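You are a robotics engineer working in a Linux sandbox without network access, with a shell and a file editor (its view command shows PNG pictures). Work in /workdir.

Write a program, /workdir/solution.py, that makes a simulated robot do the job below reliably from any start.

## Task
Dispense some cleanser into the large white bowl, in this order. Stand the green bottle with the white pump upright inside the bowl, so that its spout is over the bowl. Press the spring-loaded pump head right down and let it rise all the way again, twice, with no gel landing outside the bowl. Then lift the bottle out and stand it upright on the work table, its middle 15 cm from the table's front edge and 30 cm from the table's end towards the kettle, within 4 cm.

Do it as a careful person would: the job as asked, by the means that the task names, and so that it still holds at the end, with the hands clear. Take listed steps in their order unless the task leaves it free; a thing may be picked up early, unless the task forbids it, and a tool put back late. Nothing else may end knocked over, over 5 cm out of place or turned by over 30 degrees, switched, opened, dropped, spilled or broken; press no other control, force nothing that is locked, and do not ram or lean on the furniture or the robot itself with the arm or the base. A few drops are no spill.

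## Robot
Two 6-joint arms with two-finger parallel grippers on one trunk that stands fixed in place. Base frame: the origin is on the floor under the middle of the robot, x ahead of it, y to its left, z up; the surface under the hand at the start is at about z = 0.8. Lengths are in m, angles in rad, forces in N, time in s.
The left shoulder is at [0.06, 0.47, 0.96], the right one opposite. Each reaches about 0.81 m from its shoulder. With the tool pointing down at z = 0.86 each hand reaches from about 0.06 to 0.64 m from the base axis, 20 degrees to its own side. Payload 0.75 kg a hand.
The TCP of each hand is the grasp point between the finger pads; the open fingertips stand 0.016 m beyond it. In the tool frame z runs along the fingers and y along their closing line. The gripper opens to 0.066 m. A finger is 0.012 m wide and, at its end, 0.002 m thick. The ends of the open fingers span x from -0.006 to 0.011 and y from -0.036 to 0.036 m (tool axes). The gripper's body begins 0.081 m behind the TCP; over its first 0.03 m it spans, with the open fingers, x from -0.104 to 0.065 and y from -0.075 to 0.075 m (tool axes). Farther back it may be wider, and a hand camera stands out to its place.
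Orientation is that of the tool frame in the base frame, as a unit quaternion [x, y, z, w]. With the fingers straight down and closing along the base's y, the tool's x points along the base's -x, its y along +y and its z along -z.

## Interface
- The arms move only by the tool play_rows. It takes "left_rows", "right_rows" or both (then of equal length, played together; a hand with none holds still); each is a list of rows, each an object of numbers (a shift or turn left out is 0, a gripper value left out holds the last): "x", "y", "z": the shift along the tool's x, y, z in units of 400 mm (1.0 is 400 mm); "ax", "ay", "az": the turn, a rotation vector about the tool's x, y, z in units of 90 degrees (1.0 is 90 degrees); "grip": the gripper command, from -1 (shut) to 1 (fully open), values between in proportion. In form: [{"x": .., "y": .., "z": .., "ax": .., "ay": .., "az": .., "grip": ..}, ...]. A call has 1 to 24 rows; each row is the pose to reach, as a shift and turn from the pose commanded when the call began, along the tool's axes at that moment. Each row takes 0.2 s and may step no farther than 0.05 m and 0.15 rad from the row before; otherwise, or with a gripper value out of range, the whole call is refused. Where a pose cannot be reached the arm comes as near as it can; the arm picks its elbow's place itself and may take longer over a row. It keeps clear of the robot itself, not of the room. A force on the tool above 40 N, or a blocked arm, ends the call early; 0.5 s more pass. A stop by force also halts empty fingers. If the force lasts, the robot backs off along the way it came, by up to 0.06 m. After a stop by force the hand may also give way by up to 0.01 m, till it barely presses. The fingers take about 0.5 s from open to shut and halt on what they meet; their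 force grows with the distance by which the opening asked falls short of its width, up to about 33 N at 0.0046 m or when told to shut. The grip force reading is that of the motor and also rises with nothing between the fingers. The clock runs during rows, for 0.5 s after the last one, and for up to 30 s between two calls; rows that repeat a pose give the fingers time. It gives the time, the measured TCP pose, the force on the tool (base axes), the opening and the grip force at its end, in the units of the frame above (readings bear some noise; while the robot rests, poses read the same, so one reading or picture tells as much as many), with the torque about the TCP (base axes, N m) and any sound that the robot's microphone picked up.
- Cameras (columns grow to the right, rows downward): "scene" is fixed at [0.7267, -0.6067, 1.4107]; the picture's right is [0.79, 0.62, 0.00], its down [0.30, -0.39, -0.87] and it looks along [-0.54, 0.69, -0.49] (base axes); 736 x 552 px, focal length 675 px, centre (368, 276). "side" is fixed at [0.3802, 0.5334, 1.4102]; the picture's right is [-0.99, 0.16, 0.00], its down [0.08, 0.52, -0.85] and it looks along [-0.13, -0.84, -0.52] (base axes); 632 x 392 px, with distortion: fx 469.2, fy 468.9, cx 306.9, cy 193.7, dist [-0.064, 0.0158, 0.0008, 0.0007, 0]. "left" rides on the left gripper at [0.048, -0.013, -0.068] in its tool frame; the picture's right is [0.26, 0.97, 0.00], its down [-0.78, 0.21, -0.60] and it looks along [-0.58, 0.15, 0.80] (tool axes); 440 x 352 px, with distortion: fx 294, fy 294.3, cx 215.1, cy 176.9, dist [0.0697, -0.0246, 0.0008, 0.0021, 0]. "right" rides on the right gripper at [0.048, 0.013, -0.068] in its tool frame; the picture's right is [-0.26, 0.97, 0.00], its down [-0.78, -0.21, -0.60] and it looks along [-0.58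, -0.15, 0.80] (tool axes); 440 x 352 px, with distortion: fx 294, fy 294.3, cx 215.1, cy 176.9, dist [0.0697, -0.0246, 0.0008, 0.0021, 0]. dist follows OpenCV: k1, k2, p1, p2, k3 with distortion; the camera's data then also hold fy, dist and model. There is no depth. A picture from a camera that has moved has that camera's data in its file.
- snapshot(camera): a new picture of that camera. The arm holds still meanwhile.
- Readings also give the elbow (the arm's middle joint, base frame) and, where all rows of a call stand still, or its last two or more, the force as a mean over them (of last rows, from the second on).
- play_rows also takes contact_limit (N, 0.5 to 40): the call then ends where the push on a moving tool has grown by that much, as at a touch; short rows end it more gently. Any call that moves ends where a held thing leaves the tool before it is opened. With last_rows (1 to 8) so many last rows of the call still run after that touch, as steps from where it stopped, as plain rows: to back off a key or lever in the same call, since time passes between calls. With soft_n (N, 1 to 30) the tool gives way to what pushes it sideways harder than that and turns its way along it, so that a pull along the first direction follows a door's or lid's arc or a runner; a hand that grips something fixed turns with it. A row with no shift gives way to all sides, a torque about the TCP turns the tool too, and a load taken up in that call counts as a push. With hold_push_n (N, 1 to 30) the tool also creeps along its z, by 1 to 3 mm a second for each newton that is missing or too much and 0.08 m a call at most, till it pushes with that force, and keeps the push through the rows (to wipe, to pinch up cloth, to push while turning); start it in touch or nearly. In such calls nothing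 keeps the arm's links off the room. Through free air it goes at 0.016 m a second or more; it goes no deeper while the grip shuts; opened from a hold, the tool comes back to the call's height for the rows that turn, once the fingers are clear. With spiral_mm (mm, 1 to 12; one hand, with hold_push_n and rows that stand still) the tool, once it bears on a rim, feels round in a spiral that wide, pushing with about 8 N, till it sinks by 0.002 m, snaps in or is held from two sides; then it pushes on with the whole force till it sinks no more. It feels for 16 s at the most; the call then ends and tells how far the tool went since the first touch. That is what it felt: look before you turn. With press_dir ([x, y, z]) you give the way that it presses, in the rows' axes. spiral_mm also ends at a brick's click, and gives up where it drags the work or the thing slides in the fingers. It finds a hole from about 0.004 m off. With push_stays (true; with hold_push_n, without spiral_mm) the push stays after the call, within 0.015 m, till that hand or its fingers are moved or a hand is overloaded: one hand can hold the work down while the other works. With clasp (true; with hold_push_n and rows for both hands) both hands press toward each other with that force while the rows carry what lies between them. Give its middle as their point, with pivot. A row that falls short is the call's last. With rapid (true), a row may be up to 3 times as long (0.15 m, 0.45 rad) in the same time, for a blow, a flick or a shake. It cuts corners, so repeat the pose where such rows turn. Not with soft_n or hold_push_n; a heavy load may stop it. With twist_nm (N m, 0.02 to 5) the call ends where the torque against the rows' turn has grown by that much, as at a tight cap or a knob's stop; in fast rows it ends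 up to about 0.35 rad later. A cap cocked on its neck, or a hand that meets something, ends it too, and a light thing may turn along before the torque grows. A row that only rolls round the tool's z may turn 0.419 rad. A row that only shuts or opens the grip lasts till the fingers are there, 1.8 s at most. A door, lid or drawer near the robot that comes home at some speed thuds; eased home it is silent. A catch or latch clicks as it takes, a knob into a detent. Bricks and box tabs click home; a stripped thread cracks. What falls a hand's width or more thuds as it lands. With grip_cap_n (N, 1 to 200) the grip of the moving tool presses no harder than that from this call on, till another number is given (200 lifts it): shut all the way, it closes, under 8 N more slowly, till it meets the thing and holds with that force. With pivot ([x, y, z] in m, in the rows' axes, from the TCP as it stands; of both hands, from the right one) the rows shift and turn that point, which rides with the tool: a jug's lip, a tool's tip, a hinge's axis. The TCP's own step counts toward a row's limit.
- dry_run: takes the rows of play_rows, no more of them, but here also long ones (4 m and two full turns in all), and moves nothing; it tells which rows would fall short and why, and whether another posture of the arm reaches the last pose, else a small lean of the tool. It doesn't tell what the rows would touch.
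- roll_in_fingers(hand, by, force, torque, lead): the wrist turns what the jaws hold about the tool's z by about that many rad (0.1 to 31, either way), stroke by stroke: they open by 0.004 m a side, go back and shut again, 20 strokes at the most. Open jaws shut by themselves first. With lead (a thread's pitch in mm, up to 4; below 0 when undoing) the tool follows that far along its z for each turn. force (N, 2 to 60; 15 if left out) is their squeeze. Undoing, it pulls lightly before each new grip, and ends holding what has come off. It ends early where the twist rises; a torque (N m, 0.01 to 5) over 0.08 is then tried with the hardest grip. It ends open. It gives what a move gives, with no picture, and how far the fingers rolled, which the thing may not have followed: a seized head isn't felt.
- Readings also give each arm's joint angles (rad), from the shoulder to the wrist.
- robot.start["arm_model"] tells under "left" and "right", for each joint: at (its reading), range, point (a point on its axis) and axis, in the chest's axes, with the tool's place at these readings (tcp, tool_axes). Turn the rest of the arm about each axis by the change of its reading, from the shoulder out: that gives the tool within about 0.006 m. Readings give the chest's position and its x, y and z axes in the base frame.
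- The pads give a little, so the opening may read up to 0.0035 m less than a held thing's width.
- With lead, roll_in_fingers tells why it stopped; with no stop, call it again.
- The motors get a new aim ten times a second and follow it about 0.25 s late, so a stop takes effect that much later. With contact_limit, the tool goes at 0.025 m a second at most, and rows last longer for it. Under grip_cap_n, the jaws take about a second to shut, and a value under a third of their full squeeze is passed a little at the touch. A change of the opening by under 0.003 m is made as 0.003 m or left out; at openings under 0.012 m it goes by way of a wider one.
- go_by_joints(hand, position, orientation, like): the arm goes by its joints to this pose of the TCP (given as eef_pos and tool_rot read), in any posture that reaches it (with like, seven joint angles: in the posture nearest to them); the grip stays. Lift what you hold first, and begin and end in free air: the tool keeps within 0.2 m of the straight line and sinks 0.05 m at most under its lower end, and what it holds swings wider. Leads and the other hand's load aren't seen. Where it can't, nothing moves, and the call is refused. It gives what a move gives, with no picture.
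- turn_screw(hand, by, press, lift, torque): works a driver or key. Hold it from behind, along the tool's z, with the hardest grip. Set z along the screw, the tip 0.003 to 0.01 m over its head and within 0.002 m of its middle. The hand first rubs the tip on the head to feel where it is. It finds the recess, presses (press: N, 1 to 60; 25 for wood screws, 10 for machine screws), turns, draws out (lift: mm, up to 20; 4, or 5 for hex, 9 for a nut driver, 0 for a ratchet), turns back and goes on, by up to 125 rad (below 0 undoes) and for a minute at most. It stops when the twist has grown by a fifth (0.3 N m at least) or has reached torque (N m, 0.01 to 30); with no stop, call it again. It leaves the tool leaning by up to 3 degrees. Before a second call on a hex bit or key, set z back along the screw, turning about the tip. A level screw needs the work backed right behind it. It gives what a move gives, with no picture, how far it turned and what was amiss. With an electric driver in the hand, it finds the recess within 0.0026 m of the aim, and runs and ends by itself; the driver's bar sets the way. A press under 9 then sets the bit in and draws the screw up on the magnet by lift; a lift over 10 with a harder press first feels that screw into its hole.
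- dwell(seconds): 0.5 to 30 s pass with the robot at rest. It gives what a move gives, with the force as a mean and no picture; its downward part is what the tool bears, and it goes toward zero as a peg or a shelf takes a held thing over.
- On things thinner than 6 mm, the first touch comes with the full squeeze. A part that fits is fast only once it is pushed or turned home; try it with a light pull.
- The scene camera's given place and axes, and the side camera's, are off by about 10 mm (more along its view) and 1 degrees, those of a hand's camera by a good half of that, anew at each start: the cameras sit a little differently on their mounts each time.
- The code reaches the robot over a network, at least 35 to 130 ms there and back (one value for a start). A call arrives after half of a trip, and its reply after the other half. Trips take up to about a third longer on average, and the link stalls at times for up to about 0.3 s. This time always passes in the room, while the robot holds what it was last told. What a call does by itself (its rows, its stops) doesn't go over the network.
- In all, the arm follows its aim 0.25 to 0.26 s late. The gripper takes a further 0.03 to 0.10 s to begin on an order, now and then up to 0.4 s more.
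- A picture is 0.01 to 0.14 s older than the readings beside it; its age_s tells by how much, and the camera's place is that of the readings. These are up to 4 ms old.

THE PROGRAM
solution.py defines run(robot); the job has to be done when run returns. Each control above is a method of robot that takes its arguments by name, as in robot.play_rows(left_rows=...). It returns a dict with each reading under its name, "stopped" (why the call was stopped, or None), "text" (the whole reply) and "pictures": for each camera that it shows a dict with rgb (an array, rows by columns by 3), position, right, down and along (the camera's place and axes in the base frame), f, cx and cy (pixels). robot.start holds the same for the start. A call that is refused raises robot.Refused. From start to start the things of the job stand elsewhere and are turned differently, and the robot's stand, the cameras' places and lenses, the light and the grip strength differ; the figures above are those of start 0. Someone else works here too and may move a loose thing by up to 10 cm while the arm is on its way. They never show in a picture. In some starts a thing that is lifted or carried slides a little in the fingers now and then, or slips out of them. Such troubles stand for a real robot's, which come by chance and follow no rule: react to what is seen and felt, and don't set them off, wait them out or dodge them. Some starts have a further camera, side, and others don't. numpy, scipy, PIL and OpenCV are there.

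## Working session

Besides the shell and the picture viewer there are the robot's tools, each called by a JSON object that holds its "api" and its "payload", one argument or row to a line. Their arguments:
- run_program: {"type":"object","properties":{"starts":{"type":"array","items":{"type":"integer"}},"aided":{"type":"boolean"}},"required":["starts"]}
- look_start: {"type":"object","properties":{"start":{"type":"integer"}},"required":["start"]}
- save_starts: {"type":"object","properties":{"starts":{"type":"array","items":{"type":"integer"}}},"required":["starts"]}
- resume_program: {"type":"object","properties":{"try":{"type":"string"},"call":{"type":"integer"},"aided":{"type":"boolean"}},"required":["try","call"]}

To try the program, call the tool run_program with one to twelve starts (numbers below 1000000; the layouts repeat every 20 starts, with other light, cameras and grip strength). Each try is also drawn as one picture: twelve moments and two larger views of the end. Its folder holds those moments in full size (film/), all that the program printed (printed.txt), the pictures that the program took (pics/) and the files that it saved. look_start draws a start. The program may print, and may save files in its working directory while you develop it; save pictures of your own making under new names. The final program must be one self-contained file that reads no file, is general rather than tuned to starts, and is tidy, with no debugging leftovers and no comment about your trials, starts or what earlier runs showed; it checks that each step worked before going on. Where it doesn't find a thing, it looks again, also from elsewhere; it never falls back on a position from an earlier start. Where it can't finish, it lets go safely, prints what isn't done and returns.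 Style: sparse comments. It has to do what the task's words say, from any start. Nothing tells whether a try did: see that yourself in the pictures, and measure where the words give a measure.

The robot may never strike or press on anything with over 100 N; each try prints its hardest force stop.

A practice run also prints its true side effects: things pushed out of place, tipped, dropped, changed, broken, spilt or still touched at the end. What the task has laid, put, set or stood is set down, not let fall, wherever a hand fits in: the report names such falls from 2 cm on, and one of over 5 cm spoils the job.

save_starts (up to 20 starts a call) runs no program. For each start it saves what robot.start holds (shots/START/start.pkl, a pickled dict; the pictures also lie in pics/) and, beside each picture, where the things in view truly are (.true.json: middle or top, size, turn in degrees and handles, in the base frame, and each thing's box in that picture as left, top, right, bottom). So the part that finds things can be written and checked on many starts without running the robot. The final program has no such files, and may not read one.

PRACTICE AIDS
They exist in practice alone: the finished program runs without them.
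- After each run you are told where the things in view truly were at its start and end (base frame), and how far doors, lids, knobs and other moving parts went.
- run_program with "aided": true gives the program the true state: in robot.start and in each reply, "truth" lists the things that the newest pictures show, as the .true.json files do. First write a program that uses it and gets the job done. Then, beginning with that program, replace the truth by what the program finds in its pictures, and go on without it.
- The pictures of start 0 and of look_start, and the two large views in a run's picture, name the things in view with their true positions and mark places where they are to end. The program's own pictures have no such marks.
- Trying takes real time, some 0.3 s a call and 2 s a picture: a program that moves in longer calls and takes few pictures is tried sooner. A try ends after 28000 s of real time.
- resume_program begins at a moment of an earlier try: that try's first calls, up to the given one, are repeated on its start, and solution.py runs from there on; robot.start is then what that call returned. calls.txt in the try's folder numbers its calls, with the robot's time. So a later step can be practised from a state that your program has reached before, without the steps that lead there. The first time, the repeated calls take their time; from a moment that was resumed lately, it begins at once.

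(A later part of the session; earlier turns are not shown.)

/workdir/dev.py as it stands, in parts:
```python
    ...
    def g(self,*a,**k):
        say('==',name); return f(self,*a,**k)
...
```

```bash
cd /workdir && cat p5_job.py
```

```text
PITCH, PRESS_PITCH = 13 * DEG, 55 * DEG
NECK_IN_HAND, FINGERTIP = np.array([0.0035, 0, 0.002]), np.array([0.007, 0, 0.0164])
HEAD_TOP, CARRY_HEIGHT = 0.186, 0.1
LIFT_REACH, PUT_REACH, FOLDED_REACH = 0.69, 0.72, 0.58
HAND_POINTS = np.array([(x * share, y * share, z) for z, share in ((0.016, 0.3), (-0.03, 0.6), (-0.081, 1), (-0.15, 1))
                        for x in (-0.1, -0.02, 0.065) for y in (-0.075, 0, 0.075)])
FROM_FRONT, FROM_END, STROKES = 0.15, 0.3, 2

# Lookouts as (x, y, z, pitch, roll), the angles in degrees.
LOOKOUTS = [{"left": (0.24, 0.2, 1.15, 85, -15), "right": (0.24, -0.2, 1.15, 85, 30)},
            {"right": (0.3, -0.36, 1.15, 85, 0), "left": (0.3, 0.06, 1.13, 80, -40)},
            {"left": (0.33, 0.33, 1.15, 75, 15), "right": (0.33, -0.06, 1.12, 72, 45)}]
CORNER_LOOKOUTS = [(0.25, 0.36, 1.16, 100, -15), (0.3, 0.46, 1.15, 102, 15), (0.22, 0.26, 1.18, 95, -45)]
PARKING = {"left": CORNER_LOOKOUTS[0], "right": (0.25, -0.36, 1.16, 100, 15)}


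def spout_clearance(angle):
    """Room between fingers and spout when it points this far from the hand: between the fingers or outside them."""
    return np.interp(abs(wrap(angle)), np.radians([4, 10, 20, 60, 70, 78]), [10, 8, -2, -2, 5, 10]) / 1000


class Job(Cell):
    def __init__(self, robot):
        super().__init__(robot)
        self.sight = Sight(self.belief)
        self.strokes, self.table_found, self.stood, self.tried = 0, False, False, []
        for hand, arm in self.arms.items():
            view = View(hand, robot.start["pictures"][hand])
            fingers = self.belief.search(view, "fingers", finger_shape(arm.posture().opening))
            if fingers.quality > 0.6:
                self.belief.fuse(view, "fingers", fingers)

    def place(self, thing):
        return self.belief.pose(thing)[1]

    def axis(self):
        return self.belief.pose("bottle")[0][:, 2]

    def on_bottle(self, height):
        return self.place("bottle") + height * self.axis()

    def bowl_floor(self):
        return self.place("bowl") + UP * BOWL_FLOOR

    def goal(self):
        rot, corner = self.belief.pose("table")
        goal = corner + rot @ [FROM_FRONT, -FROM_END, 0]
        away = (goal - self.place("bowl")) * [1, 1, 0]
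        return goal + unit(away) * np.clip(0.135 - np.linalg.norm(away), 0, 0.025)

    def upright(self, within=15 * DEG):
        return self.axis()[2] > np.cos(within)

    def stands_at(self, place, within):
        gap = self.place("bottle") - place
        return self.stood and self.upright(5 * DEG) and abs(gap[2]) < 0.006 and np.linalg.norm(gap[:2]) < within

    def other(self, arm):
        return self.arms["left" if arm.hand == "right" else "right"]

    def post(self, arm, lookout):
        if np.linalg.norm(arm.pose()[1] - lookout[:3]) > 0.03:
            arm.move(np.array(lookout[:3]), (lookout[3] * DEG, 0, lookout[4] * DEG), 0.03)

    def make_way(self, arm):
        self.post(self.other(arm), PARKING[self.other(arm).hand])

    def survey(self):
        """Find the bowl and the bottle, from one pair of lookouts after another."""
        missing = ["bowl", "bottle"]
        for lookouts in LOOKOUTS:
            for hand, lookout in lookouts.items():
                self.post(self.arms[hand], lookout)
            views = [self.look(name) for name in (*HANDS, *self.fixed)]
            missing = [thing for thing in missing if not self.sight.find(views, thing)]
            if not missing or (missing == ["bottle"] and self.sight.find_fallen(views)):
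                return
        raise Trouble(f"no {' or '.join(missing)} is to be seen")

    def find_table(self):
        """Find the table's front corner at the kettle's end, which is on the robot's left."""
        for lookout in CORNER_LOOKOUTS:
            self.post(self.arms["left"], lookout)
            if self.sight.see(self.look("left"), "table", 0.5, 0.7):
                for name in self.fixed:
                    self.sight.see(self.look(name), "table", 0.7, 0.4)
                return
        raise Trouble("the table's corner is not to be seen")

    def follow(self, arm, visible=0.2):
        """Look at the standing bottle from the hand, allowing for more error if need be."""
        view = self.look(arm.hand)
        if self.sight.see(view, "bottle", visible=visible):
            return
        self.belief.loosen("bottle", [0.008, 0.008, 0.001, DEG, DEG])
        self.belief.loosen(arm.hand + " slop", 2 * Belief.SLOP)
        if not self.sight.see(view, "bottle", 0.6, visible):
            raise Trouble("the bottle is not where it was")

    def best_swing(self, arm, foot):
        """The swing that keeps the fingers clearest of the spout, and the room it leaves (below 0: none)."""
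        neck = foot + UP * NECK
        swings = np.radians(sorted(range(-40, 41, 2), key=abs))
        room = spout_clearance(self.sight.spout() - arm.bearing(neck) - np.pi - swings)
        room[[not arm.reaches(neck + 0.004 * heading(arm.bearing(neck)), level(PITCH, s)) for s in swings]] = -1
        best = np.argmax(room - 0.003 * abs(swings))
        return swings[best], room[best]

    def square(self, rot):
        """The way of the fingers, made square to the bottle's axis."""
        return unit(rot[:, 2] - self.axis() * (rot[:, 2] @ self.axis()))

    def face_neck(self, arm, attitude, back, within=0.02, rise=0.0):
        neck = self.on_bottle(NECK)
        rot = arm.rotation(neck, attitude)
        if self.upright():
            back = np.clip(arm.radius(neck) - 0.085 - arm.length * np.cos(attitude[0]), 0, back)
        arm.move(neck - rot @ NECK_IN_HAND - back * self.square(rot) + rise * UP, attitude, within)

    def take_neck(self, arm, attitude):
        """Close in on the neck with a look after every step, and grip it."""
        self.face_neck(arm, attitude, 0.09, 0.008)
        self.follow(arm)
        arm.grip(0.048)
        for back, within in ((0.05, 0.003), (0.02, 0.003), (0, 0.0018)):
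            self.face_neck(arm, attitude, back, within)
            self.follow(arm)
        if not 0.022 < arm.grip(0, 3) < 0.034:
            raise Trouble("the fingers missed the neck")
        self.belief.take(arm.hand)
        self.stood = False
        self.check_hold(arm)

    def pick(self, arm):
        self.make_way(arm)
        self.face_neck(arm, level(45 * DEG), 0.16, rise=0.07)
        arm.grip(0.066)
        self.follow(arm)
        self.face_neck(arm, level(22 * DEG), 0.12, rise=0.015)
        self.follow(arm)
        swing, room = self.best_swing(arm, self.place("bottle"))
        if room < 0:
            raise Trouble(f"the {arm.hand} hand can't get past the spout")
        self.take_neck(arm, level(PITCH, swing))
        foot = self.place("bottle")
        inward = -heading(arm.bearing(foot))
        if arm.radius(foot) > LIFT_REACH + 0.01:
            self.carry(arm, foot + inward * (arm.radius(foot) - LIFT_REACH + 0.02) + UP * 0.005, 0.015, swing)
        foot = self.place("bottle") * [1, 1, 0] + UP * (foot[2] + CARRY_HEIGHT)
        self.carry(arm, foot, 0.015, swing)
        if swing:
            self.carry(arm, foot + inward * max(0.0, arm.radius(foot) - FOLDED_REACH), 0.02)

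    def fallen_grasp(self):
        """The arm and attitude for the fallen bottle's neck: square to it, from the robot's side, clear of the bowl."""
        neck, axis, bowl = self.on_bottle(NECK), self.axis(), self.place("bowl")
        options = []
        for arm, around, along in product(self.arms.values(), range(-180, 180, 8), (-10, 4, 16, 30)):
            way = turn(axis * around * DEG) @ unit(np.cross(axis, np.cross(axis, UP)))
            rot = np.stack([-axis, np.cross(axis, way), way], 1) @ turn([0, along * DEG, 0])
            pitch, swing, roll = attitude = np.clip(arm.attitude(neck, rot), -170 * DEG, 170 * DEG)
            points = neck + HAND_POINTS @ rot.T - bowl
            room = np.min(points[:, 2] - BOWL_RIM * (np.linalg.norm(points[:, :2], axis=1) < 0.09))
            if arm.reaches(neck - 0.09 * way, attitude) and arm.reaches(neck + 0.005 * way, attitude):
                cost = (abs(along - 8) * DEG + abs(pitch - 45 * DEG) + abs(swing) + 0.1 * abs(roll)
                        + 100 * max(0.007 - room, 0) + 10 * max(arm.radius(neck) - 0.62, 0)
                        + sum(rot[:, 2] @ tried > np.cos(12 * DEG) for tried in self.tried))
                options.append((cost, arm, attitude))
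        if not options:
            raise Trouble("the fallen bottle is out of reach")
        _, arm, attitude = min(options, key=lambda option: option[0])
        self.tried.append(arm.rotation(neck, attitude)[:, 2])
        return arm, attitude

    def pick_fallen(self):
        """Take the fallen bottle by the neck and raise it on its foot: held out level, it would turn in the fingers."""
        arm, attitude = self.fallen_grasp()
        self.make_way(arm)
        self.face_neck(arm, attitude, 0.12, rise=0.05)
        self.follow(arm)
        self.take_neck(arm, attitude)
        self.tried = []
        lowest = self.place("bottle")[2] - BOTTLE_RADIUS * np.linalg.norm(self.axis()[:2])
        begin = spot = self.on_bottle(0.06)
        if np.linalg.norm((self.place("bottle") - self.place("bowl"))[:2]) < 0.07:
            spot = self.place("bowl")
        spot = spot - heading(arm.bearing(spot)) * max(arm.radius(spot) - LIFT_REACH + 0.02, 0)
        across = np.array([attitude[0], 0, np.clip(attitude[2], -90 * DEG, 90 * DEG)])
        attitudes = [*np.linspace(attitude, across, int(abs(attitude[2] - across[2]) / 0.25) + 1)[1:],
                     *np.linspace(across, level(8 * DEG), 8)[1:]]
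        arm.rise(0.003)
        for share, attitude in zip(np.linspace(0, 1, len(attitudes)), attitudes):
            middle = begin + share * (spot - begin)
            (rot, pos), neck = arm.pose(), self.on_bottle(NECK)
            axis = arm.rotation(neck, attitude) @ rot.T @ self.axis()
            foot = np.r_[(middle - 0.06 * axis)[:2], lowest + BOTTLE_RADIUS * np.linalg.norm(axis[:2])]
            arm.move(foot + NECK * axis - arm.rotation(neck, attitude) @ rot.T @ (neck - pos), attitude, 0.012, 0.012)
            self.check_hold(arm)
        self.carry(arm, np.r_[spot[:2], lowest + CARRY_HEIGHT], 0.015)

    def check_hold(self, arm):
        """Measure anew how the bottle hangs in the fingers."""
        view = self.look(arm.hand)
        for slide in (0.001, 0.006, 0.012):
            self.belief.loosen("bottle", [0.6 * slide, 0.6 * slide, slide, 12 * slide, 12 * slide])
            if arm.posture().opening > 0.003 and self.sight.see(view, "bottle", visible=0.12):
                return
        raise Trouble("the bottle has left its place in the fingers")

    def hang(self, arm, foot, swing=0.0):
        """The hand's place and attitude that hold the bottle upright with its foot there."""
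        rot, pos = arm.pose()
        axis = rot.T @ self.axis()
        attitude = level(np.clip(np.arcsin(-axis[2]), 4 * DEG, 40 * DEG), swing)
        attitude[2] += np.clip(np.arctan2(axis[1], -axis[0]), -0.2, 0.2)
        return foot - arm.rotation(foot, attitude) @ rot.T @ (self.place("bottle") - pos), attitude

    def carry(self, arm, foot, within, swing=0.0):
        arm.move(*self.hang(arm, foot, swing), within, 0.015)
        self.check_hold(arm)

    def check_bowl(self, watcher):
        """Tells whether the bowl is where it was, and finds it if not."""
        bowl = self.place("bowl")
        radius = np.clip(watcher.radius(bowl) - 0.32, 0.22, 0.52)
        x, y, _ = watcher.shoulder + radius * heading(watcher.bearing(bowl))
        pitch = 30 + np.degrees(np.arctan2(0.3, watcher.radius(bowl) - radius + 0.07))
        self.post(watcher, (x, y, 1.1, pitch, 15 if watcher.hand == "left" else -15))
        views = [self.look(name) for name in (watcher.hand, *self.fixed)]
        if sum(self.sight.see(view, "bowl", 0.5) for view in views) > 0.2:
            for view in views:
                self.sight.see(view, "bottle", 0.5)
            return True
        if not self.sight.find(views, "bowl"):
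            raise Trouble("the bowl is not to be seen")
        return False

    def put_in_bowl(self, arm):
        for height, within in ((CARRY_HEIGHT - BOWL_FLOOR, 0.006), (0.04, 0.003)):
            self.carry(arm, self.bowl_floor() + UP * height, within)
            if not self.check_bowl(self.other(arm)):
                raise Trouble("the bowl is not where it was")
        self.set_down(arm, self.bowl_floor())

    def put(self, arm, place):
        self.make_way(arm)
        self.carry(arm, place + UP * CARRY_HEIGHT, 0.02)
        self.carry(arm, place + UP * 0.04, 0.008)
        self.set_down(arm, place)

    def lower(self, arm, place):
        """Lower the bottle in steps until it sinks no more; gives how far the hand's aim has run ahead."""
        heights, ahead = [self.place("bottle")[2] - place[2]], 0.0
        for _ in range(24):
            if arm.step(*self.hang(arm, place + UP * min(heights[-1] - 0.004, 0.6 * heights[-1]))):
                break
            if heights[-1] > 0.016 >= self.place("bottle")[2] - place[2]:
                self.check_hold(arm)
            heights.append(self.place("bottle")[2] - place[2])
            ahead = ahead + 0.004 if heights[-2] - heights[-1] < 0.001 else 0.0
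            if ahead > 0.007 and (heights[-1] < 0.004 or arm.push() > 20) or heights[-1] < -0.006:
                return ahead
        raise Trouble("the bottle could not be lowered")

    def set_down(self, arm, place):
        arm.shift(min(0.9 * self.lower(arm, place), 0.016) * UP)
        self.check_hold(arm)
        if self.place("bottle")[2] > place[2] + 0.007:
            raise Trouble("the bottle has landed on something")
        self.let_go(arm)

    def let_go(self, arm):
        arm.grip(0.036)
        arm.grip(0.056)
        self.belief.let_go()
        self.stood, self.sight.votes = True, np.zeros(len(YAWS))
        self.follow(arm)
        self.back_out(arm)
        self.follow(arm)
        self.withdraw(arm)

    def over_head(self, arm, height, back=0.0, within=0.003):
        top = self.on_bottle(HEAD_TOP)
        target = top - arm.rotation(top, level(PRESS_PITCH)) @ FINGERTIP
        arm.move(target + UP * height - back * heading(arm.bearing(top)), level(PRESS_PITCH), within)
        return target

    def stroke(self, arm):
        """Press the head until it stops sinking at the end of its travel, and let it rise."""
        self.over_head(arm, 0.015)
        self.follow(arm, 0.06)
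        target = self.over_head(arm, 0.006)
        self.follow(arm, 0.06)
        depths = [target[2] - arm.pose()[1][2]]
        while len(depths) < 28 and depths[-1] < 0.02:
            stopped = arm.step(target - UP * (depths[-1] + 0.0035), level(PRESS_PITCH))
            depths.append(target[2] - arm.pose()[1][2])
            if stopped or arm.push() > 33 or (depths[-1] > 0.009 and depths[-1] - depths[-4:][0] < 0.001):
                break
        full = 0.0105 < max(depths) < 0.017
        self.strokes += full
        self.over_head(arm, 0.015, -0.004, 0.005)
        self.call("dwell", seconds=1.5)
        self.follow(arm, 0.06)
        if not full:
            raise Trouble(f"the pump went down by {max(depths):.4f} m")

    def pump(self, arm):
        if not self.check_bowl(self.other(arm)) or not self.stands_at(self.bowl_floor(), 0.015):
            raise Trouble("the bottle does not stand in the bowl")
        self.over_head(arm, 0.035, 0.075, 0.015)
        self.follow(arm, 0.06)
        arm.grip(0.003)
        while self.strokes < STROKES:
            self.stroke(arm)
        self.over_head(arm, 0.06, 0.08, 0.015)
        arm.grip(0.066)

    def handover_place(self):
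        """A place near the table's front edge, clear of bowl and goal, that both hands reach well."""
        rot, corner = self.belief.pose("table")
        places = [corner + rot @ [x, -y, 0] for x in np.arange(0.08, 0.22, 0.01) for y in np.arange(0.1, 0.8, 0.01)]
        return min((place for place in places if np.linalg.norm(place - self.place("bowl")) > 0.16
                    and np.linalg.norm(place - self.goal()) > 0.08),
                   key=lambda place: max(arm.radius(place) for arm in self.arms.values()))

    def choose_arm(self, place):
        foot = self.place("bottle")

        def cost(arm):
            return (self.best_swing(arm, foot)[1] < 0.003, max(arm.radius(foot), LIFT_REACH),
                    max(arm.radius(foot) + PUT_REACH - LIFT_REACH, arm.radius(place)))

        return min(self.arms.values(), key=cost)

    def bring(self, into_bowl):
        """Take the bottle to the bowl or the goal, or, if that is too far for one arm, to where the other takes over."""
        place = self.bowl_floor() if into_bowl else self.goal()
        if not self.belief.holder and self.upright():
            self.pick(self.choose_arm(place))
        elif not self.belief.holder:
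            self.pick_fallen()
        arm = self.arms[self.belief.holder]
        if arm.radius(place) > max(PUT_REACH, self.other(arm).radius(place)):
            self.put(arm, self.handover_place())
        elif into_bowl:
            self.put_in_bowl(arm)
        else:
            self.put(arm, place)

    def back_out(self, arm):
        """Draw the open fingers straight back from the neck."""
        rot, pos = arm.pose()
        arm.rise(0.004)
        arm.shift(-self.square(rot) * np.clip(arm.radius(pos) - 0.28, 0, 0.085))

    def withdraw(self, arm):
        """Raise the empty hand above the work, in line with its arm."""
        rot, pos = arm.pose()
        pitch, swing, _ = arm.attitude(pos, rot)
        if abs(swing) > 3 * DEG:
            arm.move(pos, level(pitch))
        if pos[2] < 1.06:
            arm.move(np.r_[pos[:2], 1.08], level(max(pitch, 40 * DEG)))

    def recover(self):
        """Get back to a state to go on from: the bottle held clear, or the hands clear and everything found."""
        if self.belief.holder:
            arm = self.arms[self.belief.holder]
            if arm.posture().opening > 0.003:
                if self.place("bottle")[2] < self.place("table")[2] + CARRY_HEIGHT - 0.01:
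                    arm.rise(self.place("table")[2] + CARRY_HEIGHT + 0.01 - self.place("bottle")[2])
                return
            self.belief.let_go()
        for arm in self.arms.values():
            if arm.pose()[1][2] < self.place("table")[2] + HEAD_TOP:
                arm.grip(max(0.056, arm.posture().opening))
                self.back_out(arm)
            self.withdraw(arm)
            arm.grip(0.066)
        self.survey()

    def next_step(self):
        """Do what is next; tells whether the job is done."""
        if not self.table_found:
            self.survey()
            self.find_table()
            self.table_found = True
        elif self.strokes < STROKES and self.stands_at(self.bowl_floor(), 0.015):
            self.pump(min(self.arms.values(), key=lambda arm: arm.radius(self.place("bowl"))))
        elif self.strokes < STROKES or not self.stands_at(self.goal(), 0.02):
            self.bring(self.strokes < STROKES)
        else:
            self.survey()
            return self.stands_at(self.goal(), 0.025)
        return False


def run(robot):
    job, troubles = Job(robot), 0
    shaken = False
    for _ in range(40):
        try:
            if shaken:
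                job.recover()
                shaken = False
            if job.next_step():
                print("Done: pumped twice into the bowl, and the bottle stands at its place.")
                return
        except (Trouble, robot.Refused) as trouble:
            print("Trouble:", str(trouble)[:100])
            shaken, troubles = True, troubles + 1
            if troubles > 4:
                break
    print("Not done")
```

```bash
cd /workdir && cat dev.py; cat res.py | head -50; cat mk.sh mkres.py t_fall.py t_sum.py t_seen.py
```

```text
import pickle, builtins, time, functools
np.set_printoptions(precision=4, suppress=True, linewidth=200)
LOG=[]; OUT=open('dev.txt','w')
def say(*a): builtins.print(*a,file=OUT,flush=True)
def print(*a): say('!!',*a); builtins.print(*a)
def things(r):
    t=r.get('truth') or []; t=t['things'] if isinstance(t,dict) else t
    return {x['name']:x for x in t}
_call=Cell.call
def call(self,control,**k):
    r=_call(self,control,**k); e={a:b for a,b in self.readings.items() if a not in('pictures','arm_model')}
    e['control']=control; e['args']=k
    LOG.append(e); T=things(r)
    if control!='snapshot':
        for h in HANDS:
            if h+'_rows' in k:
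                a=self.arms[h]; R,p=a.pose(); n=k[h+'_rows']
                tb=T.get('cleanser bottle',{}); tw=T.get('splash bowl',{})
                say(f"#{len(LOG)} {r['clock']:.0f} {h[0]} d{np.linalg.norm([n[-1].get(c,0) for c in 'xyz'])*400:.0f}",(p*1000).round(1),np.degrees(a.attitude(p,R)).round(0),'q',a.posture().joints[4:6].round(1),'F',np.round(r[h+'_contact_force']),r[h+'_opening'],(r['stopped'] or '')[:62],*([tb.get('centre'),tb.get('tilt'),T.get('cleanser pump',{}).get('now')] if T else []),*[f'{a}:{b}' for a,b in r.items() if 'sound' in a or 'heard' in a or 'micro' in a])
    return r
Cell.call=call
_see=Sight.see
QUIET=[0]
def see(self,view,thing,*a,**k):
    s=_see(self,view,thing,*a,**k); m=LAST[0]; b=self.belief
    if not QUIET[0]:
        extra=''
        if thing=='bottle' and b.holder:
            r,p=b.tool(b.holder); br,bp=b.pose('bottle'); extra=f'inhand {(r.T@(bp+NECK*br[:,2]-p)*1000).round(1)} {np.degrees((r.T@br[:,2])[1:]).round(1)}'
        elif thing=='bottle': extra=f'spout {np.degrees(self.spout()):.0f}'
        say(f'     {"see" if s else "MISS"} [{view.idx}] {view.name} {thing}',f'q{m.quality:.2f} v{m.visible:.2f} mis{getattr(m,"misfit",-1):.0f}' if m else None,(b.pose(thing)[1]*1000).round(1),np.degrees(b.pose(thing)[0][:2,2]).round(1) if thing=='bottle' else '',extra)
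    return s
Sight.see=see
_find=Sight.choose
def find(self,views,thing,*a):
    QUIET[0]=1; ok=_find(self,views,thing,*a); QUIET[0]=0
    say('     FIND',thing,len(a[0]),ok,(self.belief.pose(thing)[1]*1000).round(1),self.belief.pose(thing)[0][:,2].round(2),f'spout {np.degrees(self.spout()):.0f}',f'[..{len(SEEN)-1}]'); return ok
Sight.choose=find
def traced(name):
    f=getattr(Job,name)
    def g(self,*a,**k):
        say('==',name); return f(self,*a,**k)
    setattr(Job,name,g)
for n in ('survey','find_table','pick','pick_fallen','take_neck','put_in_bowl','put','set_down','let_go','stroke','pump','back_out','withdraw','recover'): traced(n)
SEEN=[]; LAST=[None]
_search=search
def search(view,shape,*a,**k):
    m=LAST[0]=_search(view,shape,*a,**k)
    if not hasattr(view,'idx'):
        view.idx=len(SEEN); SEEN.append((view.name,len(LOG),cv2.imencode('.jpg',view.rgb,[1,92])[1],np.packbits(view.maps[...,2]>0),[]))
    if m: SEEN[view.idx][4].append((m.px.astype('f4'),m.hits.astype('f2'),m.quality,m.visible))
    return m
_run=run
def run(robot):
    if 'RESUME' in globals(): RESUME(robot)
    try: _run(robot)
    finally:
        pickle.dump(({a:b for a,b in robot.start.items() if a!='pictures'},LOG),open('log.pkl','wb'))
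        pickle.dump(SEEN,open('seen.pkl','wb'))
        import resource; say('maxrss MB',resource.getrusage(0).ru_maxrss//1024,'cpu',round(time.process_time()))

def RESUME(robot):
    s=dict({'stopped': None, 'clock': 183.9, 'left_eef_pos': [0.2497, 0.3587, 1.1585], 'left_tool_rot': [0.112, 0.99, 0.032, -0.08], 'left_contact_force': [0.5, 1.1, -0.2], 'left_moment': [-0.09, -0.01, 0.0], 'left_opening': 0.066, 'left_grip_force': 0.1, 'left_joint angles': [0.525, -0.3, 0.0, 1.562, 0.005, 2.051, 0.302], 'left_elbow': [0.0331, 0.486, 1.2638], 'right_eef_pos': [0.4277, 0.0918, 1.0912], 'right_tool_rot': [-0.444, 0.784, 0.2, 0.386], 'right_contact_force': [-5.5, -9.6, -2.3], 'right_moment': [-0.05, -0.09, 0.02], 'right_opening': 0.0657, 'right_grip_force': 0.0, 'right_joint angles': [0.991, 0.597, 0.0, 0.838, -0.002, 0.808, -0.038], 'right_elbow': [0.1792, -0.2879, 1.1751], 'chest position': [-0.0, -0.0001, 0.96], 'chest axes': [[1.0, 0.0, 0.0], [0.0, 1.0, 0.0], [0.0, 0.0, 1.0]], "left joints allow a turn about the tool's z of": [3.316, -2.618], "right joints allow a turn about the tool's z of": [2.967, -2.967], 'taken': '', 'left_mean force': [0.1, 0.13, -0.1], 'right_mean force': [-6.26, -9.2, -2.89], 'right hand out of reach, approached as far as the arm can': "row 4 (row 4: the arm can't take that pose from this posture; short by 0.01 m and 0.035 rad)", 'stopped in row 7 (right hand)': 'the held thing left the tool; the commanded pose is now the measured one', 'arm_model': {'left': {'at': [1.04598, 0.28955, 0.0, 0.90268, 0.00017, 1.96158, 1.04528], 'range': [[-3.05433, 3.05433], [-1.81514, 1.22173], [0.0, 0.0], [0.03491, 3.10669], [-3.05433, 3.05433], [-1.8326, 2.19911], [-3.05433, 3.05433]], 'point': [[0.06, 0.47, -0.048], [0.06, 0.47, 0.0], [0.06, 0.47, 0.0], [0.1315, 0.3465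, 0.2705], [0.2246, 0.1856, 0.3444], [0.2712, 0.1052, 0.3814], [0.2705, 0.1063, 0.2767]], 'axis': [[0.0, 0.0, -1.0], [0.8654, 0.501, 0.0], [0.0, 0.0, 0.0], [0.8654, 0.501, 0.0], [-0.4656, 0.8041, -0.3696], [0.8655, 0.501, -0.0002], [0.0063, -0.0105, 0.9999]], 'slides': [False, False, False, False, False, False, False], 'tcp': [0.27, 0.1073, 0.1817], 'tool_axes': [[-1.0, 0.0, 0.0055], [0.0, 0.9999, 0.0105], [-0.0055, 0.0105, -0.9999]]}, 'right': {'at': [0.87738, 0.18448, 0.0, 1.05592, -0.0007, 1.91148, 0.87685], 'range': [[-3.05433, 3.05433], [-1.81514, 1.22173], [0.0, 0.0], [0.03491, 3.10669], [-3.05433, 3.05433], [-1.8326, 2.19911], [-3.05433, 3.05433]], 'point': [[0.06, -0.47, -0.0481], [0.06, -0.47, 0.0], [0.06, -0.47, 0.0], [0.1326, -0.3826, 0.284], [0.2535, -0.2371, 0.3488], [0.314, -0.1644, 0.3813], [0.3133, -0.1653, 0.2765]], 'axis': [[0.0, 0.0, 1.0], [-0.7691, 0.6392, 0.0], [0.0, 0.0, 0.0], [-0.7691, 0.6392, 0.0], [0.6046, 0.7275, 0.3243], [-0.7689, 0.6393, -0.0006], [-0.0062, -0.0084, -0.9999]], 'slides': [False, False, False, False, False, False, False], 'tcp': [0.3128, -0.1661, 0.1815], 'tool_axes': [[-1.0, 0.0005, 0.0054], [0.0005, 1.0, -0.0084], [-0.0054, -0.0084, -1.0]]}}}); s['pictures']={}
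    for n in ('left','right','scene','side'):
        try: s['pictures'].update(robot.snapshot(camera=n)['pictures'])
        except robot.Refused: pass
    robot.start=s
    _init=Job.__init__
    def init(self,robot):
        _init(self,robot); self.strokes=2
    Job.__init__=init
cd /workdir; cat p1_vision.py p2_belief.py p3_arm.py p4_sight.py p5_job.py $@ > solution.py; python3 -c "import ast;ast.parse(open('solution.py').read())"
import pickle,sys
start,LOG=pickle.load(open(f'runs/{sys.argv[1]}/log.pkl','rb')); e=LOG[int(sys.argv[2])-1]
base={k:v for k,v in e.items() if k not in('truth','args','text','control')}; base['arm_model']=start['arm_model']
open('res.py','w').write(f'''
def RESUME(robot):
    s=dict({base!r}); s['pictures']={{}}
    for n in ('left','right','scene','side'):
        try: s['pictures'].update(robot.snapshot(camera=n)['pictures'])
        except robot.Refused: pass
    robot.start=s
    _init=Job.__init__
    def init(self,robot):
        _init(self,robot); self.strokes={sys.argv[3]}
    Job.__init__=init
''')
import sys,time,pickle,glob,json
exec(''.join(open(f).read() for f in ('p1_vision.py','p2_belief.py','p3_arm.py','p4_sight.py')))
np.set_printoptions(precision=2,suppress=True)
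d=sys.argv[1]; first=int(sys.argv[2])
start,LOG=pickle.load(open(d+'/log.pkl','rb'))
def pic(f):
    c=json.load(open(f[:-3]+'json')); c['rgb']=cv2.imread(f)[:,:,::-1].copy(); return c
allp=sorted(glob.glob(d+'/pics/*.png')); snaps=[n for n,e in enumerate(LOG,1) if e['control']=='snapshot']
files=dict(zip(snaps,allp[-len(snaps):]))
ns=[n for n in range(first,first+4) if n in files]; e=dict(LOG[ns[-1]-1]); e['arm_model']=start['arm_model']
e['pictures']={LOG[n-1]['args']['camera']:pic(files[n]) for n in ns}
b=Belief(e); S=Sight(b); V=[View(n,p) for n,p in e['pictures'].items()]
for v in V:
    if v.name in HANDS:
        b.fuse(v,'fingers',b.search(v,'fingers',finger_shape(b.postures[v.name].opening))); hide_fingers(v,*b.in_camera(v,'fingers'),b.postures[v.name].opening)
print(S.find(V,'bowl'))
_s=Sight.see; _r=Belief.reset
def see(self,v,t,*a):
    m=b.search(v,t,SHAPES[t]); r=_s(self,v,t,*a); print(v.name,f'{m.quality:.2f}/{m.visible:.2f}={r:.2f}' if m else None,end=' '); return r
def reset(self,n,m,s): print('\n',np.array(m),end=' '); _r(self,n,m,s)
Sight.see=see; Belief.reset=reset
t=time.time(); print('\n',S.find_fallen(V),b.pose('bottle')[1],b.pose('bottle')[0][:,2],time.time()-t)
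import sys,glob,pickle,numpy as np,re
GOAL={}
for ls,g in (((0,2,18),(.38,.09)),((17,),(.38,.14)),((4,12,19),(.43,.09)),((8,10,11,13,15,16),(.43,.14)),((3,9),(.43,.19)),((1,5,6,14),(.48,.14)),((7,),(.48,.19))):
    for l in ls: GOAL[l]=g
def things(r):
    t=r.get('truth') or []; t=t['things'] if isinstance(t,dict) else t
    return {x['name']:x for x in t}
for d in sorted(glob.glob(f'runs/{sys.argv[1]}_start*'),key=lambda s:int(s.split('start')[1])):
    s=int(d.split('start')[1])
    try: start,LOG=pickle.load(open(d+'/log.pkl','rb'))
    except Exception as e: print(s,'nolog'); continue
    txt=open(d+'/dev.txt').read()
    tr=re.findall(r'!! (.*)',txt)
    picks=txt.count('== pick'); strokes=txt.count('== stroke')
    out=f"{s}(L{s%20}) t{LOG[-1].get('clock',0):.0f} picks{picks} strokes{strokes}"
    T=[things(e) for e in LOG]
    if any(T):
        b=[t['cleanser bottle'] for t in T if 'cleanser bottle' in t]
        pump=[t['cleanser pump']['now'] for t in T if 'cleanser pump' in t]
        peaks=[];cur=0
        for p in pump:
            if p>0.001: cur=max(cur,p)
            elif cur: peaks.append(round(cur*1000,1)); cur=0
        out+=f" err{np.round((np.array(b[-1]['centre'][:2])-GOAL[s%20])*1000)} maxtilt{max(x.get('tilt',0) for x in b)} peaks{peaks}"
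    print(out,'|',' ; '.join(t[:60].replace('Trouble: ','') for t in tr if not t.startswith('Done')),'| DONE' if any(t.startswith('Done') for t in tr) else '| NOT DONE')
import pickle,sys,cv2,numpy as np
S=pickle.load(open(sys.argv[1]+'/seen.pkl','rb')); sel=eval(sys.argv[2]) if len(sys.argv)>2 else range(len(S)); ims=[]
for i in sel:
    if i>=len(S): continue
    name,n,rgb,ok,ms=S[i]; rgb=cv2.imdecode(rgb,1); ok=np.unpackbits(ok)[:rgb.size//3].reshape(rgb.shape[:2])>0; im=rgb[:,:,::-1].copy(); im[~ok]//=2
    for px,hits,q,v in ms:
        for p,w in zip(px,hits):
            if abs(p).max()<3000: cv2.circle(im,tuple(p.round().astype(int)),1,(255,0,0) if w>.5 else (0,0,255),-1)
    im=cv2.resize(im,(440,352),interpolation=cv2.INTER_AREA)
    cv2.putText(im,f'{i} #{n} {name} '+' '.join(f'{q:.2f}/{v:.2f}' for _,_,q,v in ms),(3,14),0,.45,(0,0,0),3); cv2.putText(im,f'{i} #{n} {name} '+' '.join(f'{q:.2f}/{v:.2f}' for _,_,q,v in ms),(3,14),0,.45,(0,255,255),1); ims.append(im)
c=min(len(ims),int(sys.argv[3]) if len(sys.argv)>3 else 4)
while len(ims)%c: ims.append(np.zeros_like(ims[0]))
cv2.imwrite('v/seen.jpg',np.vstack([np.hstack(ims[j:j+c]) for j in range(0,len(ims),c)])); print(len(S))
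```

```bash
cd /workdir && ls runs/018_start32 runs/018_start32/pics | head -50; grep -v '^#' runs/018_start32/dev.txt | head -40; python3 t_seen.py runs/018_start32 "range(2,10)" 4
```

```text
runs/018_start32:
calls.txt
dev.txt
film
film.png
log.pkl
pics
printed.txt
seen.pkl
solution.py

runs/018_start32/pics:
188_left.json
188_left.png
189_right.json
189_right.png
190_scene.json
190_scene.png
191_side.json
191_side.png
194_right.json
194_right.png
195_left.json
195_left.png
196_scene.json
196_scene.png
197_side.json
197_side.png
201_right.json
201_right.png
202_left.json
202_left.png
203_scene.json
203_scene.png
204_side.json
204_side.png
208_right.json
208_right.png
209_left.json
209_left.png
210_scene.json
210_scene.png
211_side.json
211_side.png
214_left.json
214_left.png
215_scene.json
215_scene.png
216_side.json
216_side.png
== survey
     FIND bowl 4 True [ 445.5 -187.9  801.7] [0. 0. 1.] spout 0 [..5]
     FIND bottle 5 False [480.    0.  801.6] [0. 0. 1.] spout 0 [..5]
     FIND bottle 6 False [480.    0.  801.6] [0. 0. 1.] spout 0 [..5]
     FIND bottle 12 False [480.    0.  801.6] [0. 0. 1.] spout 0 [..5]
     FIND bottle 7 False [480.    0.  801.6] [0. 0. 1.] spout 0 [..9]
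     FIND bottle 6 False [480.    0.  801.6] [0. 0. 1.] spout 0 [..9]
     FIND bottle 12 False [480.    0.  801.6] [0. 0. 1.] spout 0 [..9]
     FIND bottle 6 False [480.    0.  801.6] [0. 0. 1.] spout 0 [..13]
     FIND bottle 6 True [553.9  99.3 838.4] [ 0.23  0.97 -0.01] spout 219 [..13]
== find_table
     see [14] left table q0.93 v0.74 mis1 [277.2 384.3 801.5]  
     see [15] scene table q1.00 v1.00 mis1 [277.9 383.5 801.7]  
     see [16] side table q0.75 v0.41 mis0 [278.7 384.  801.6]  
== pick_fallen
     see [17] left bottle q0.84 v0.50 mis1 [553.  102.5 838.7] [13.5 55.7] spout 216
== take_neck
     see [18] left bottle q0.67 v0.46 mis1 [552.3 104.5 838.2] [13.9 55.6] spout 219
     see [19] left bottle q0.69 v0.47 mis1 [551.8 105.  838.6] [14.  55.5] spout 216
     see [20] left bottle q0.78 v0.47 mis1 [551.8 105.3 838.7] [14.2 55.5] spout 216
     see [21] left bottle q0.81 v0.43 mis0 [551.7 105.5 838.8] [14.2 55.5] spout 216
     see [22] left bottle q0.70 v0.37 mis0 [552.4 106.1 838.7] [13.9 55.6] inhand [2.2 0.3 0.1] [-0.7 -2.3]
     MISS [23] left bottle q0.84 v0.37 mis57 [538.4 111.3 846.2] [27.5 48.9] inhand [2.2 0.3 0.1] [-0.7 -2.3]
     see [23] left bottle q0.83 v0.37 mis3 [551.4 107.2 835.5] [21.8 50.4] inhand [ 2.9  0.3 -0.7] [-0.6 -9.8]
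     see [24] left bottle q0.73 v0.37 mis2 [542.3 115.4 833.6] [25.8 44.2] inhand [ 3.4  0.3 -0.9] [ -0.8 -10.6]
     see [25] left bottle q0.65 v0.37 mis0 [539.6 128.6 828.7] [25.6 35.9] inhand [ 3.4  0.4 -0.8] [ -0.9 -10.9]
     see [26] left bottle q0.74 v0.37 mis0 [544.6 135.3 823.8] [22.1 27.6] inhand [ 3.2  0.3 -0.6] [ -0.7 -11.1]
     see [27] left bottle q0.71 v0.37 mis0 [549.5 144.9 817.7] [16.3 18.7] inhand [ 3.1  0.2 -0.6] [ -0.7 -11.1]
     see [28] left bottle q0.72 v0.37 mis0 [559.1 153.3 815.3] [7.3 9.8] inhand [ 3.1  0.2 -0.6] [ -0.7 -11.1]
     see [29] left bottle q0.65 v0.37 mis0 [570.3 162.5 804.8] [-3.6  1.1] inhand [ 2.8  0.2 -0.2] [ -0.7 -11.1]
     see [30] left bottle q0.74 v0.37 mis0 [566.  162.1 902.7] [ 0.5 -0.1] inhand [ 2.9  0.2 -0.2] [ -0.7 -11.2]
== put
     see [31] left bottle q0.66 v0.37 mis0 [434.3  87.1 908.4] [-1.1  0.1] inhand [ 2.7  0.2 -0.2] [ -0.7 -11.1]
     see [32] left bottle q0.76 v0.37 mis0 [429.8  82.3 842.6] [0.2 0.7] inhand [ 2.9  0.3 -0.3] [ -0.7 -11.1]
== set_down
     see [33] left bottle q0.74 v0.37 mis0 [429.8  84.2 815.1] [-0.2  0. ] inhand [ 2.9  0.3 -0.3] [ -0.7 -11.1]
     see [34] left bottle q0.68 v0.37 mis0 [430.6  83.7 802.5] [0.3 0.5] inhand [ 2.8  0.3 -0.2] [ -0.6 -11. ]
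== let_go
     see [35] left bottle q0.76 v0.44 mis0 [430.   84.  802.6] [0.3 0.2] spout 333
== back_out
41
```

View /workdir/v/seen.jpg

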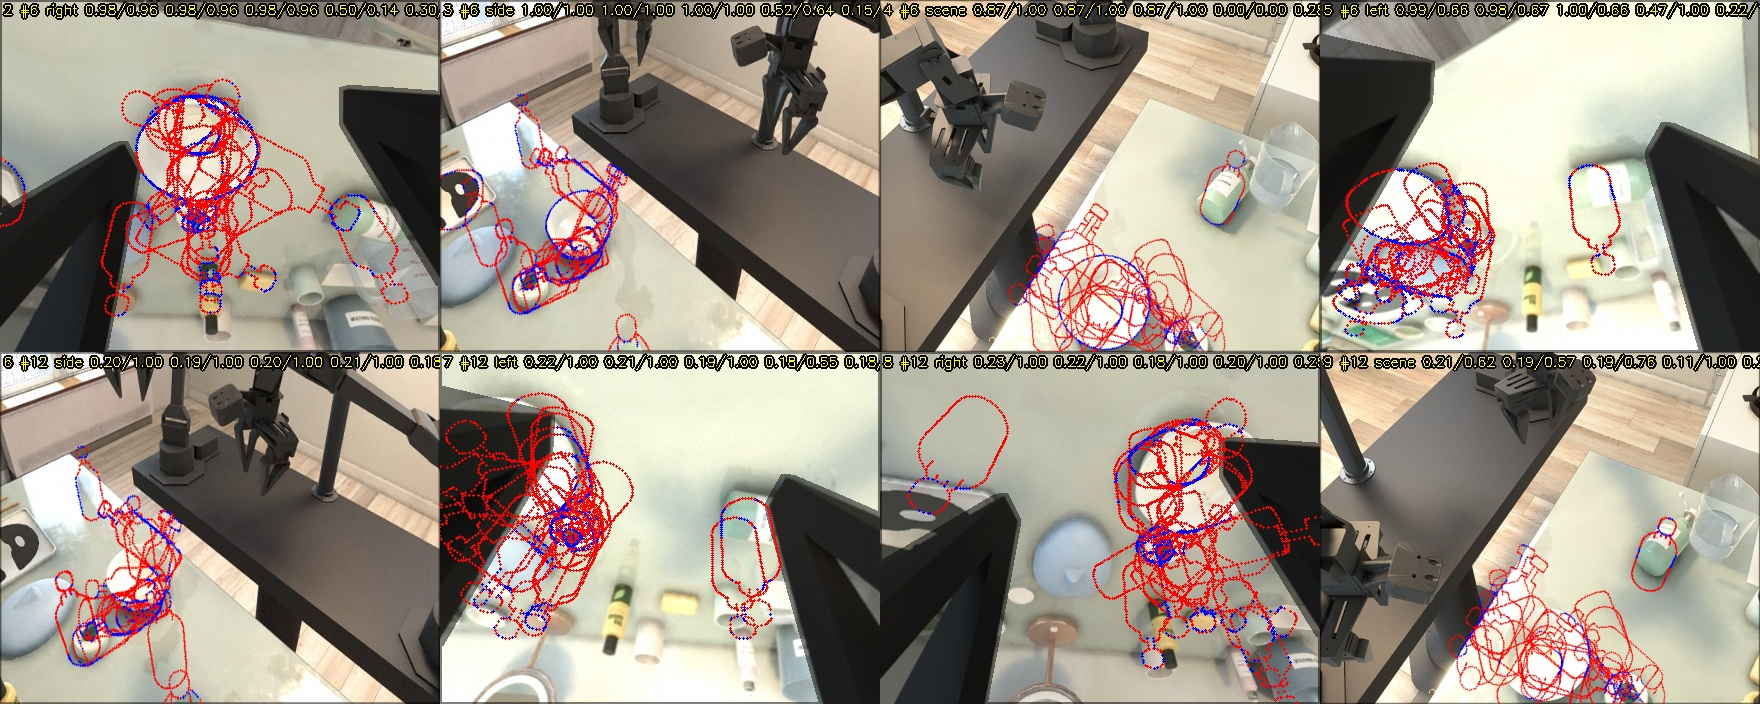

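```bash
cd /workdir && cat > t_green.py <<'E'
import sys,cv2,numpy as np,glob
ims=[]
for f in sys.argv[1:]:
    im=cv2.imread(f); b,g,r=np.moveaxis(cv2.GaussianBlur(im.astype('f4'),(0,0),1.5),2,0); l=(r+g+b)/3
    gr=(g-0.7*r-0.3*b)/(l+40)
    ims.append(np.vstack([cv2.resize(im,(440,352)),cv2.resize(cv2.applyColorMap(np.clip((gr+0.05)/0.25*255,0,255).astype('u1'),cv2.COLORMAP_JET),(440,352))]))
cv2.imwrite('v/g.jpg',np.hstack(ims))
E
P=runs/018_start32/pics; python3 t_green.py $P/194_right.png $P/195_left.png $P/196_scene.png $P/203_scene.png
```

```text
(no output)
```

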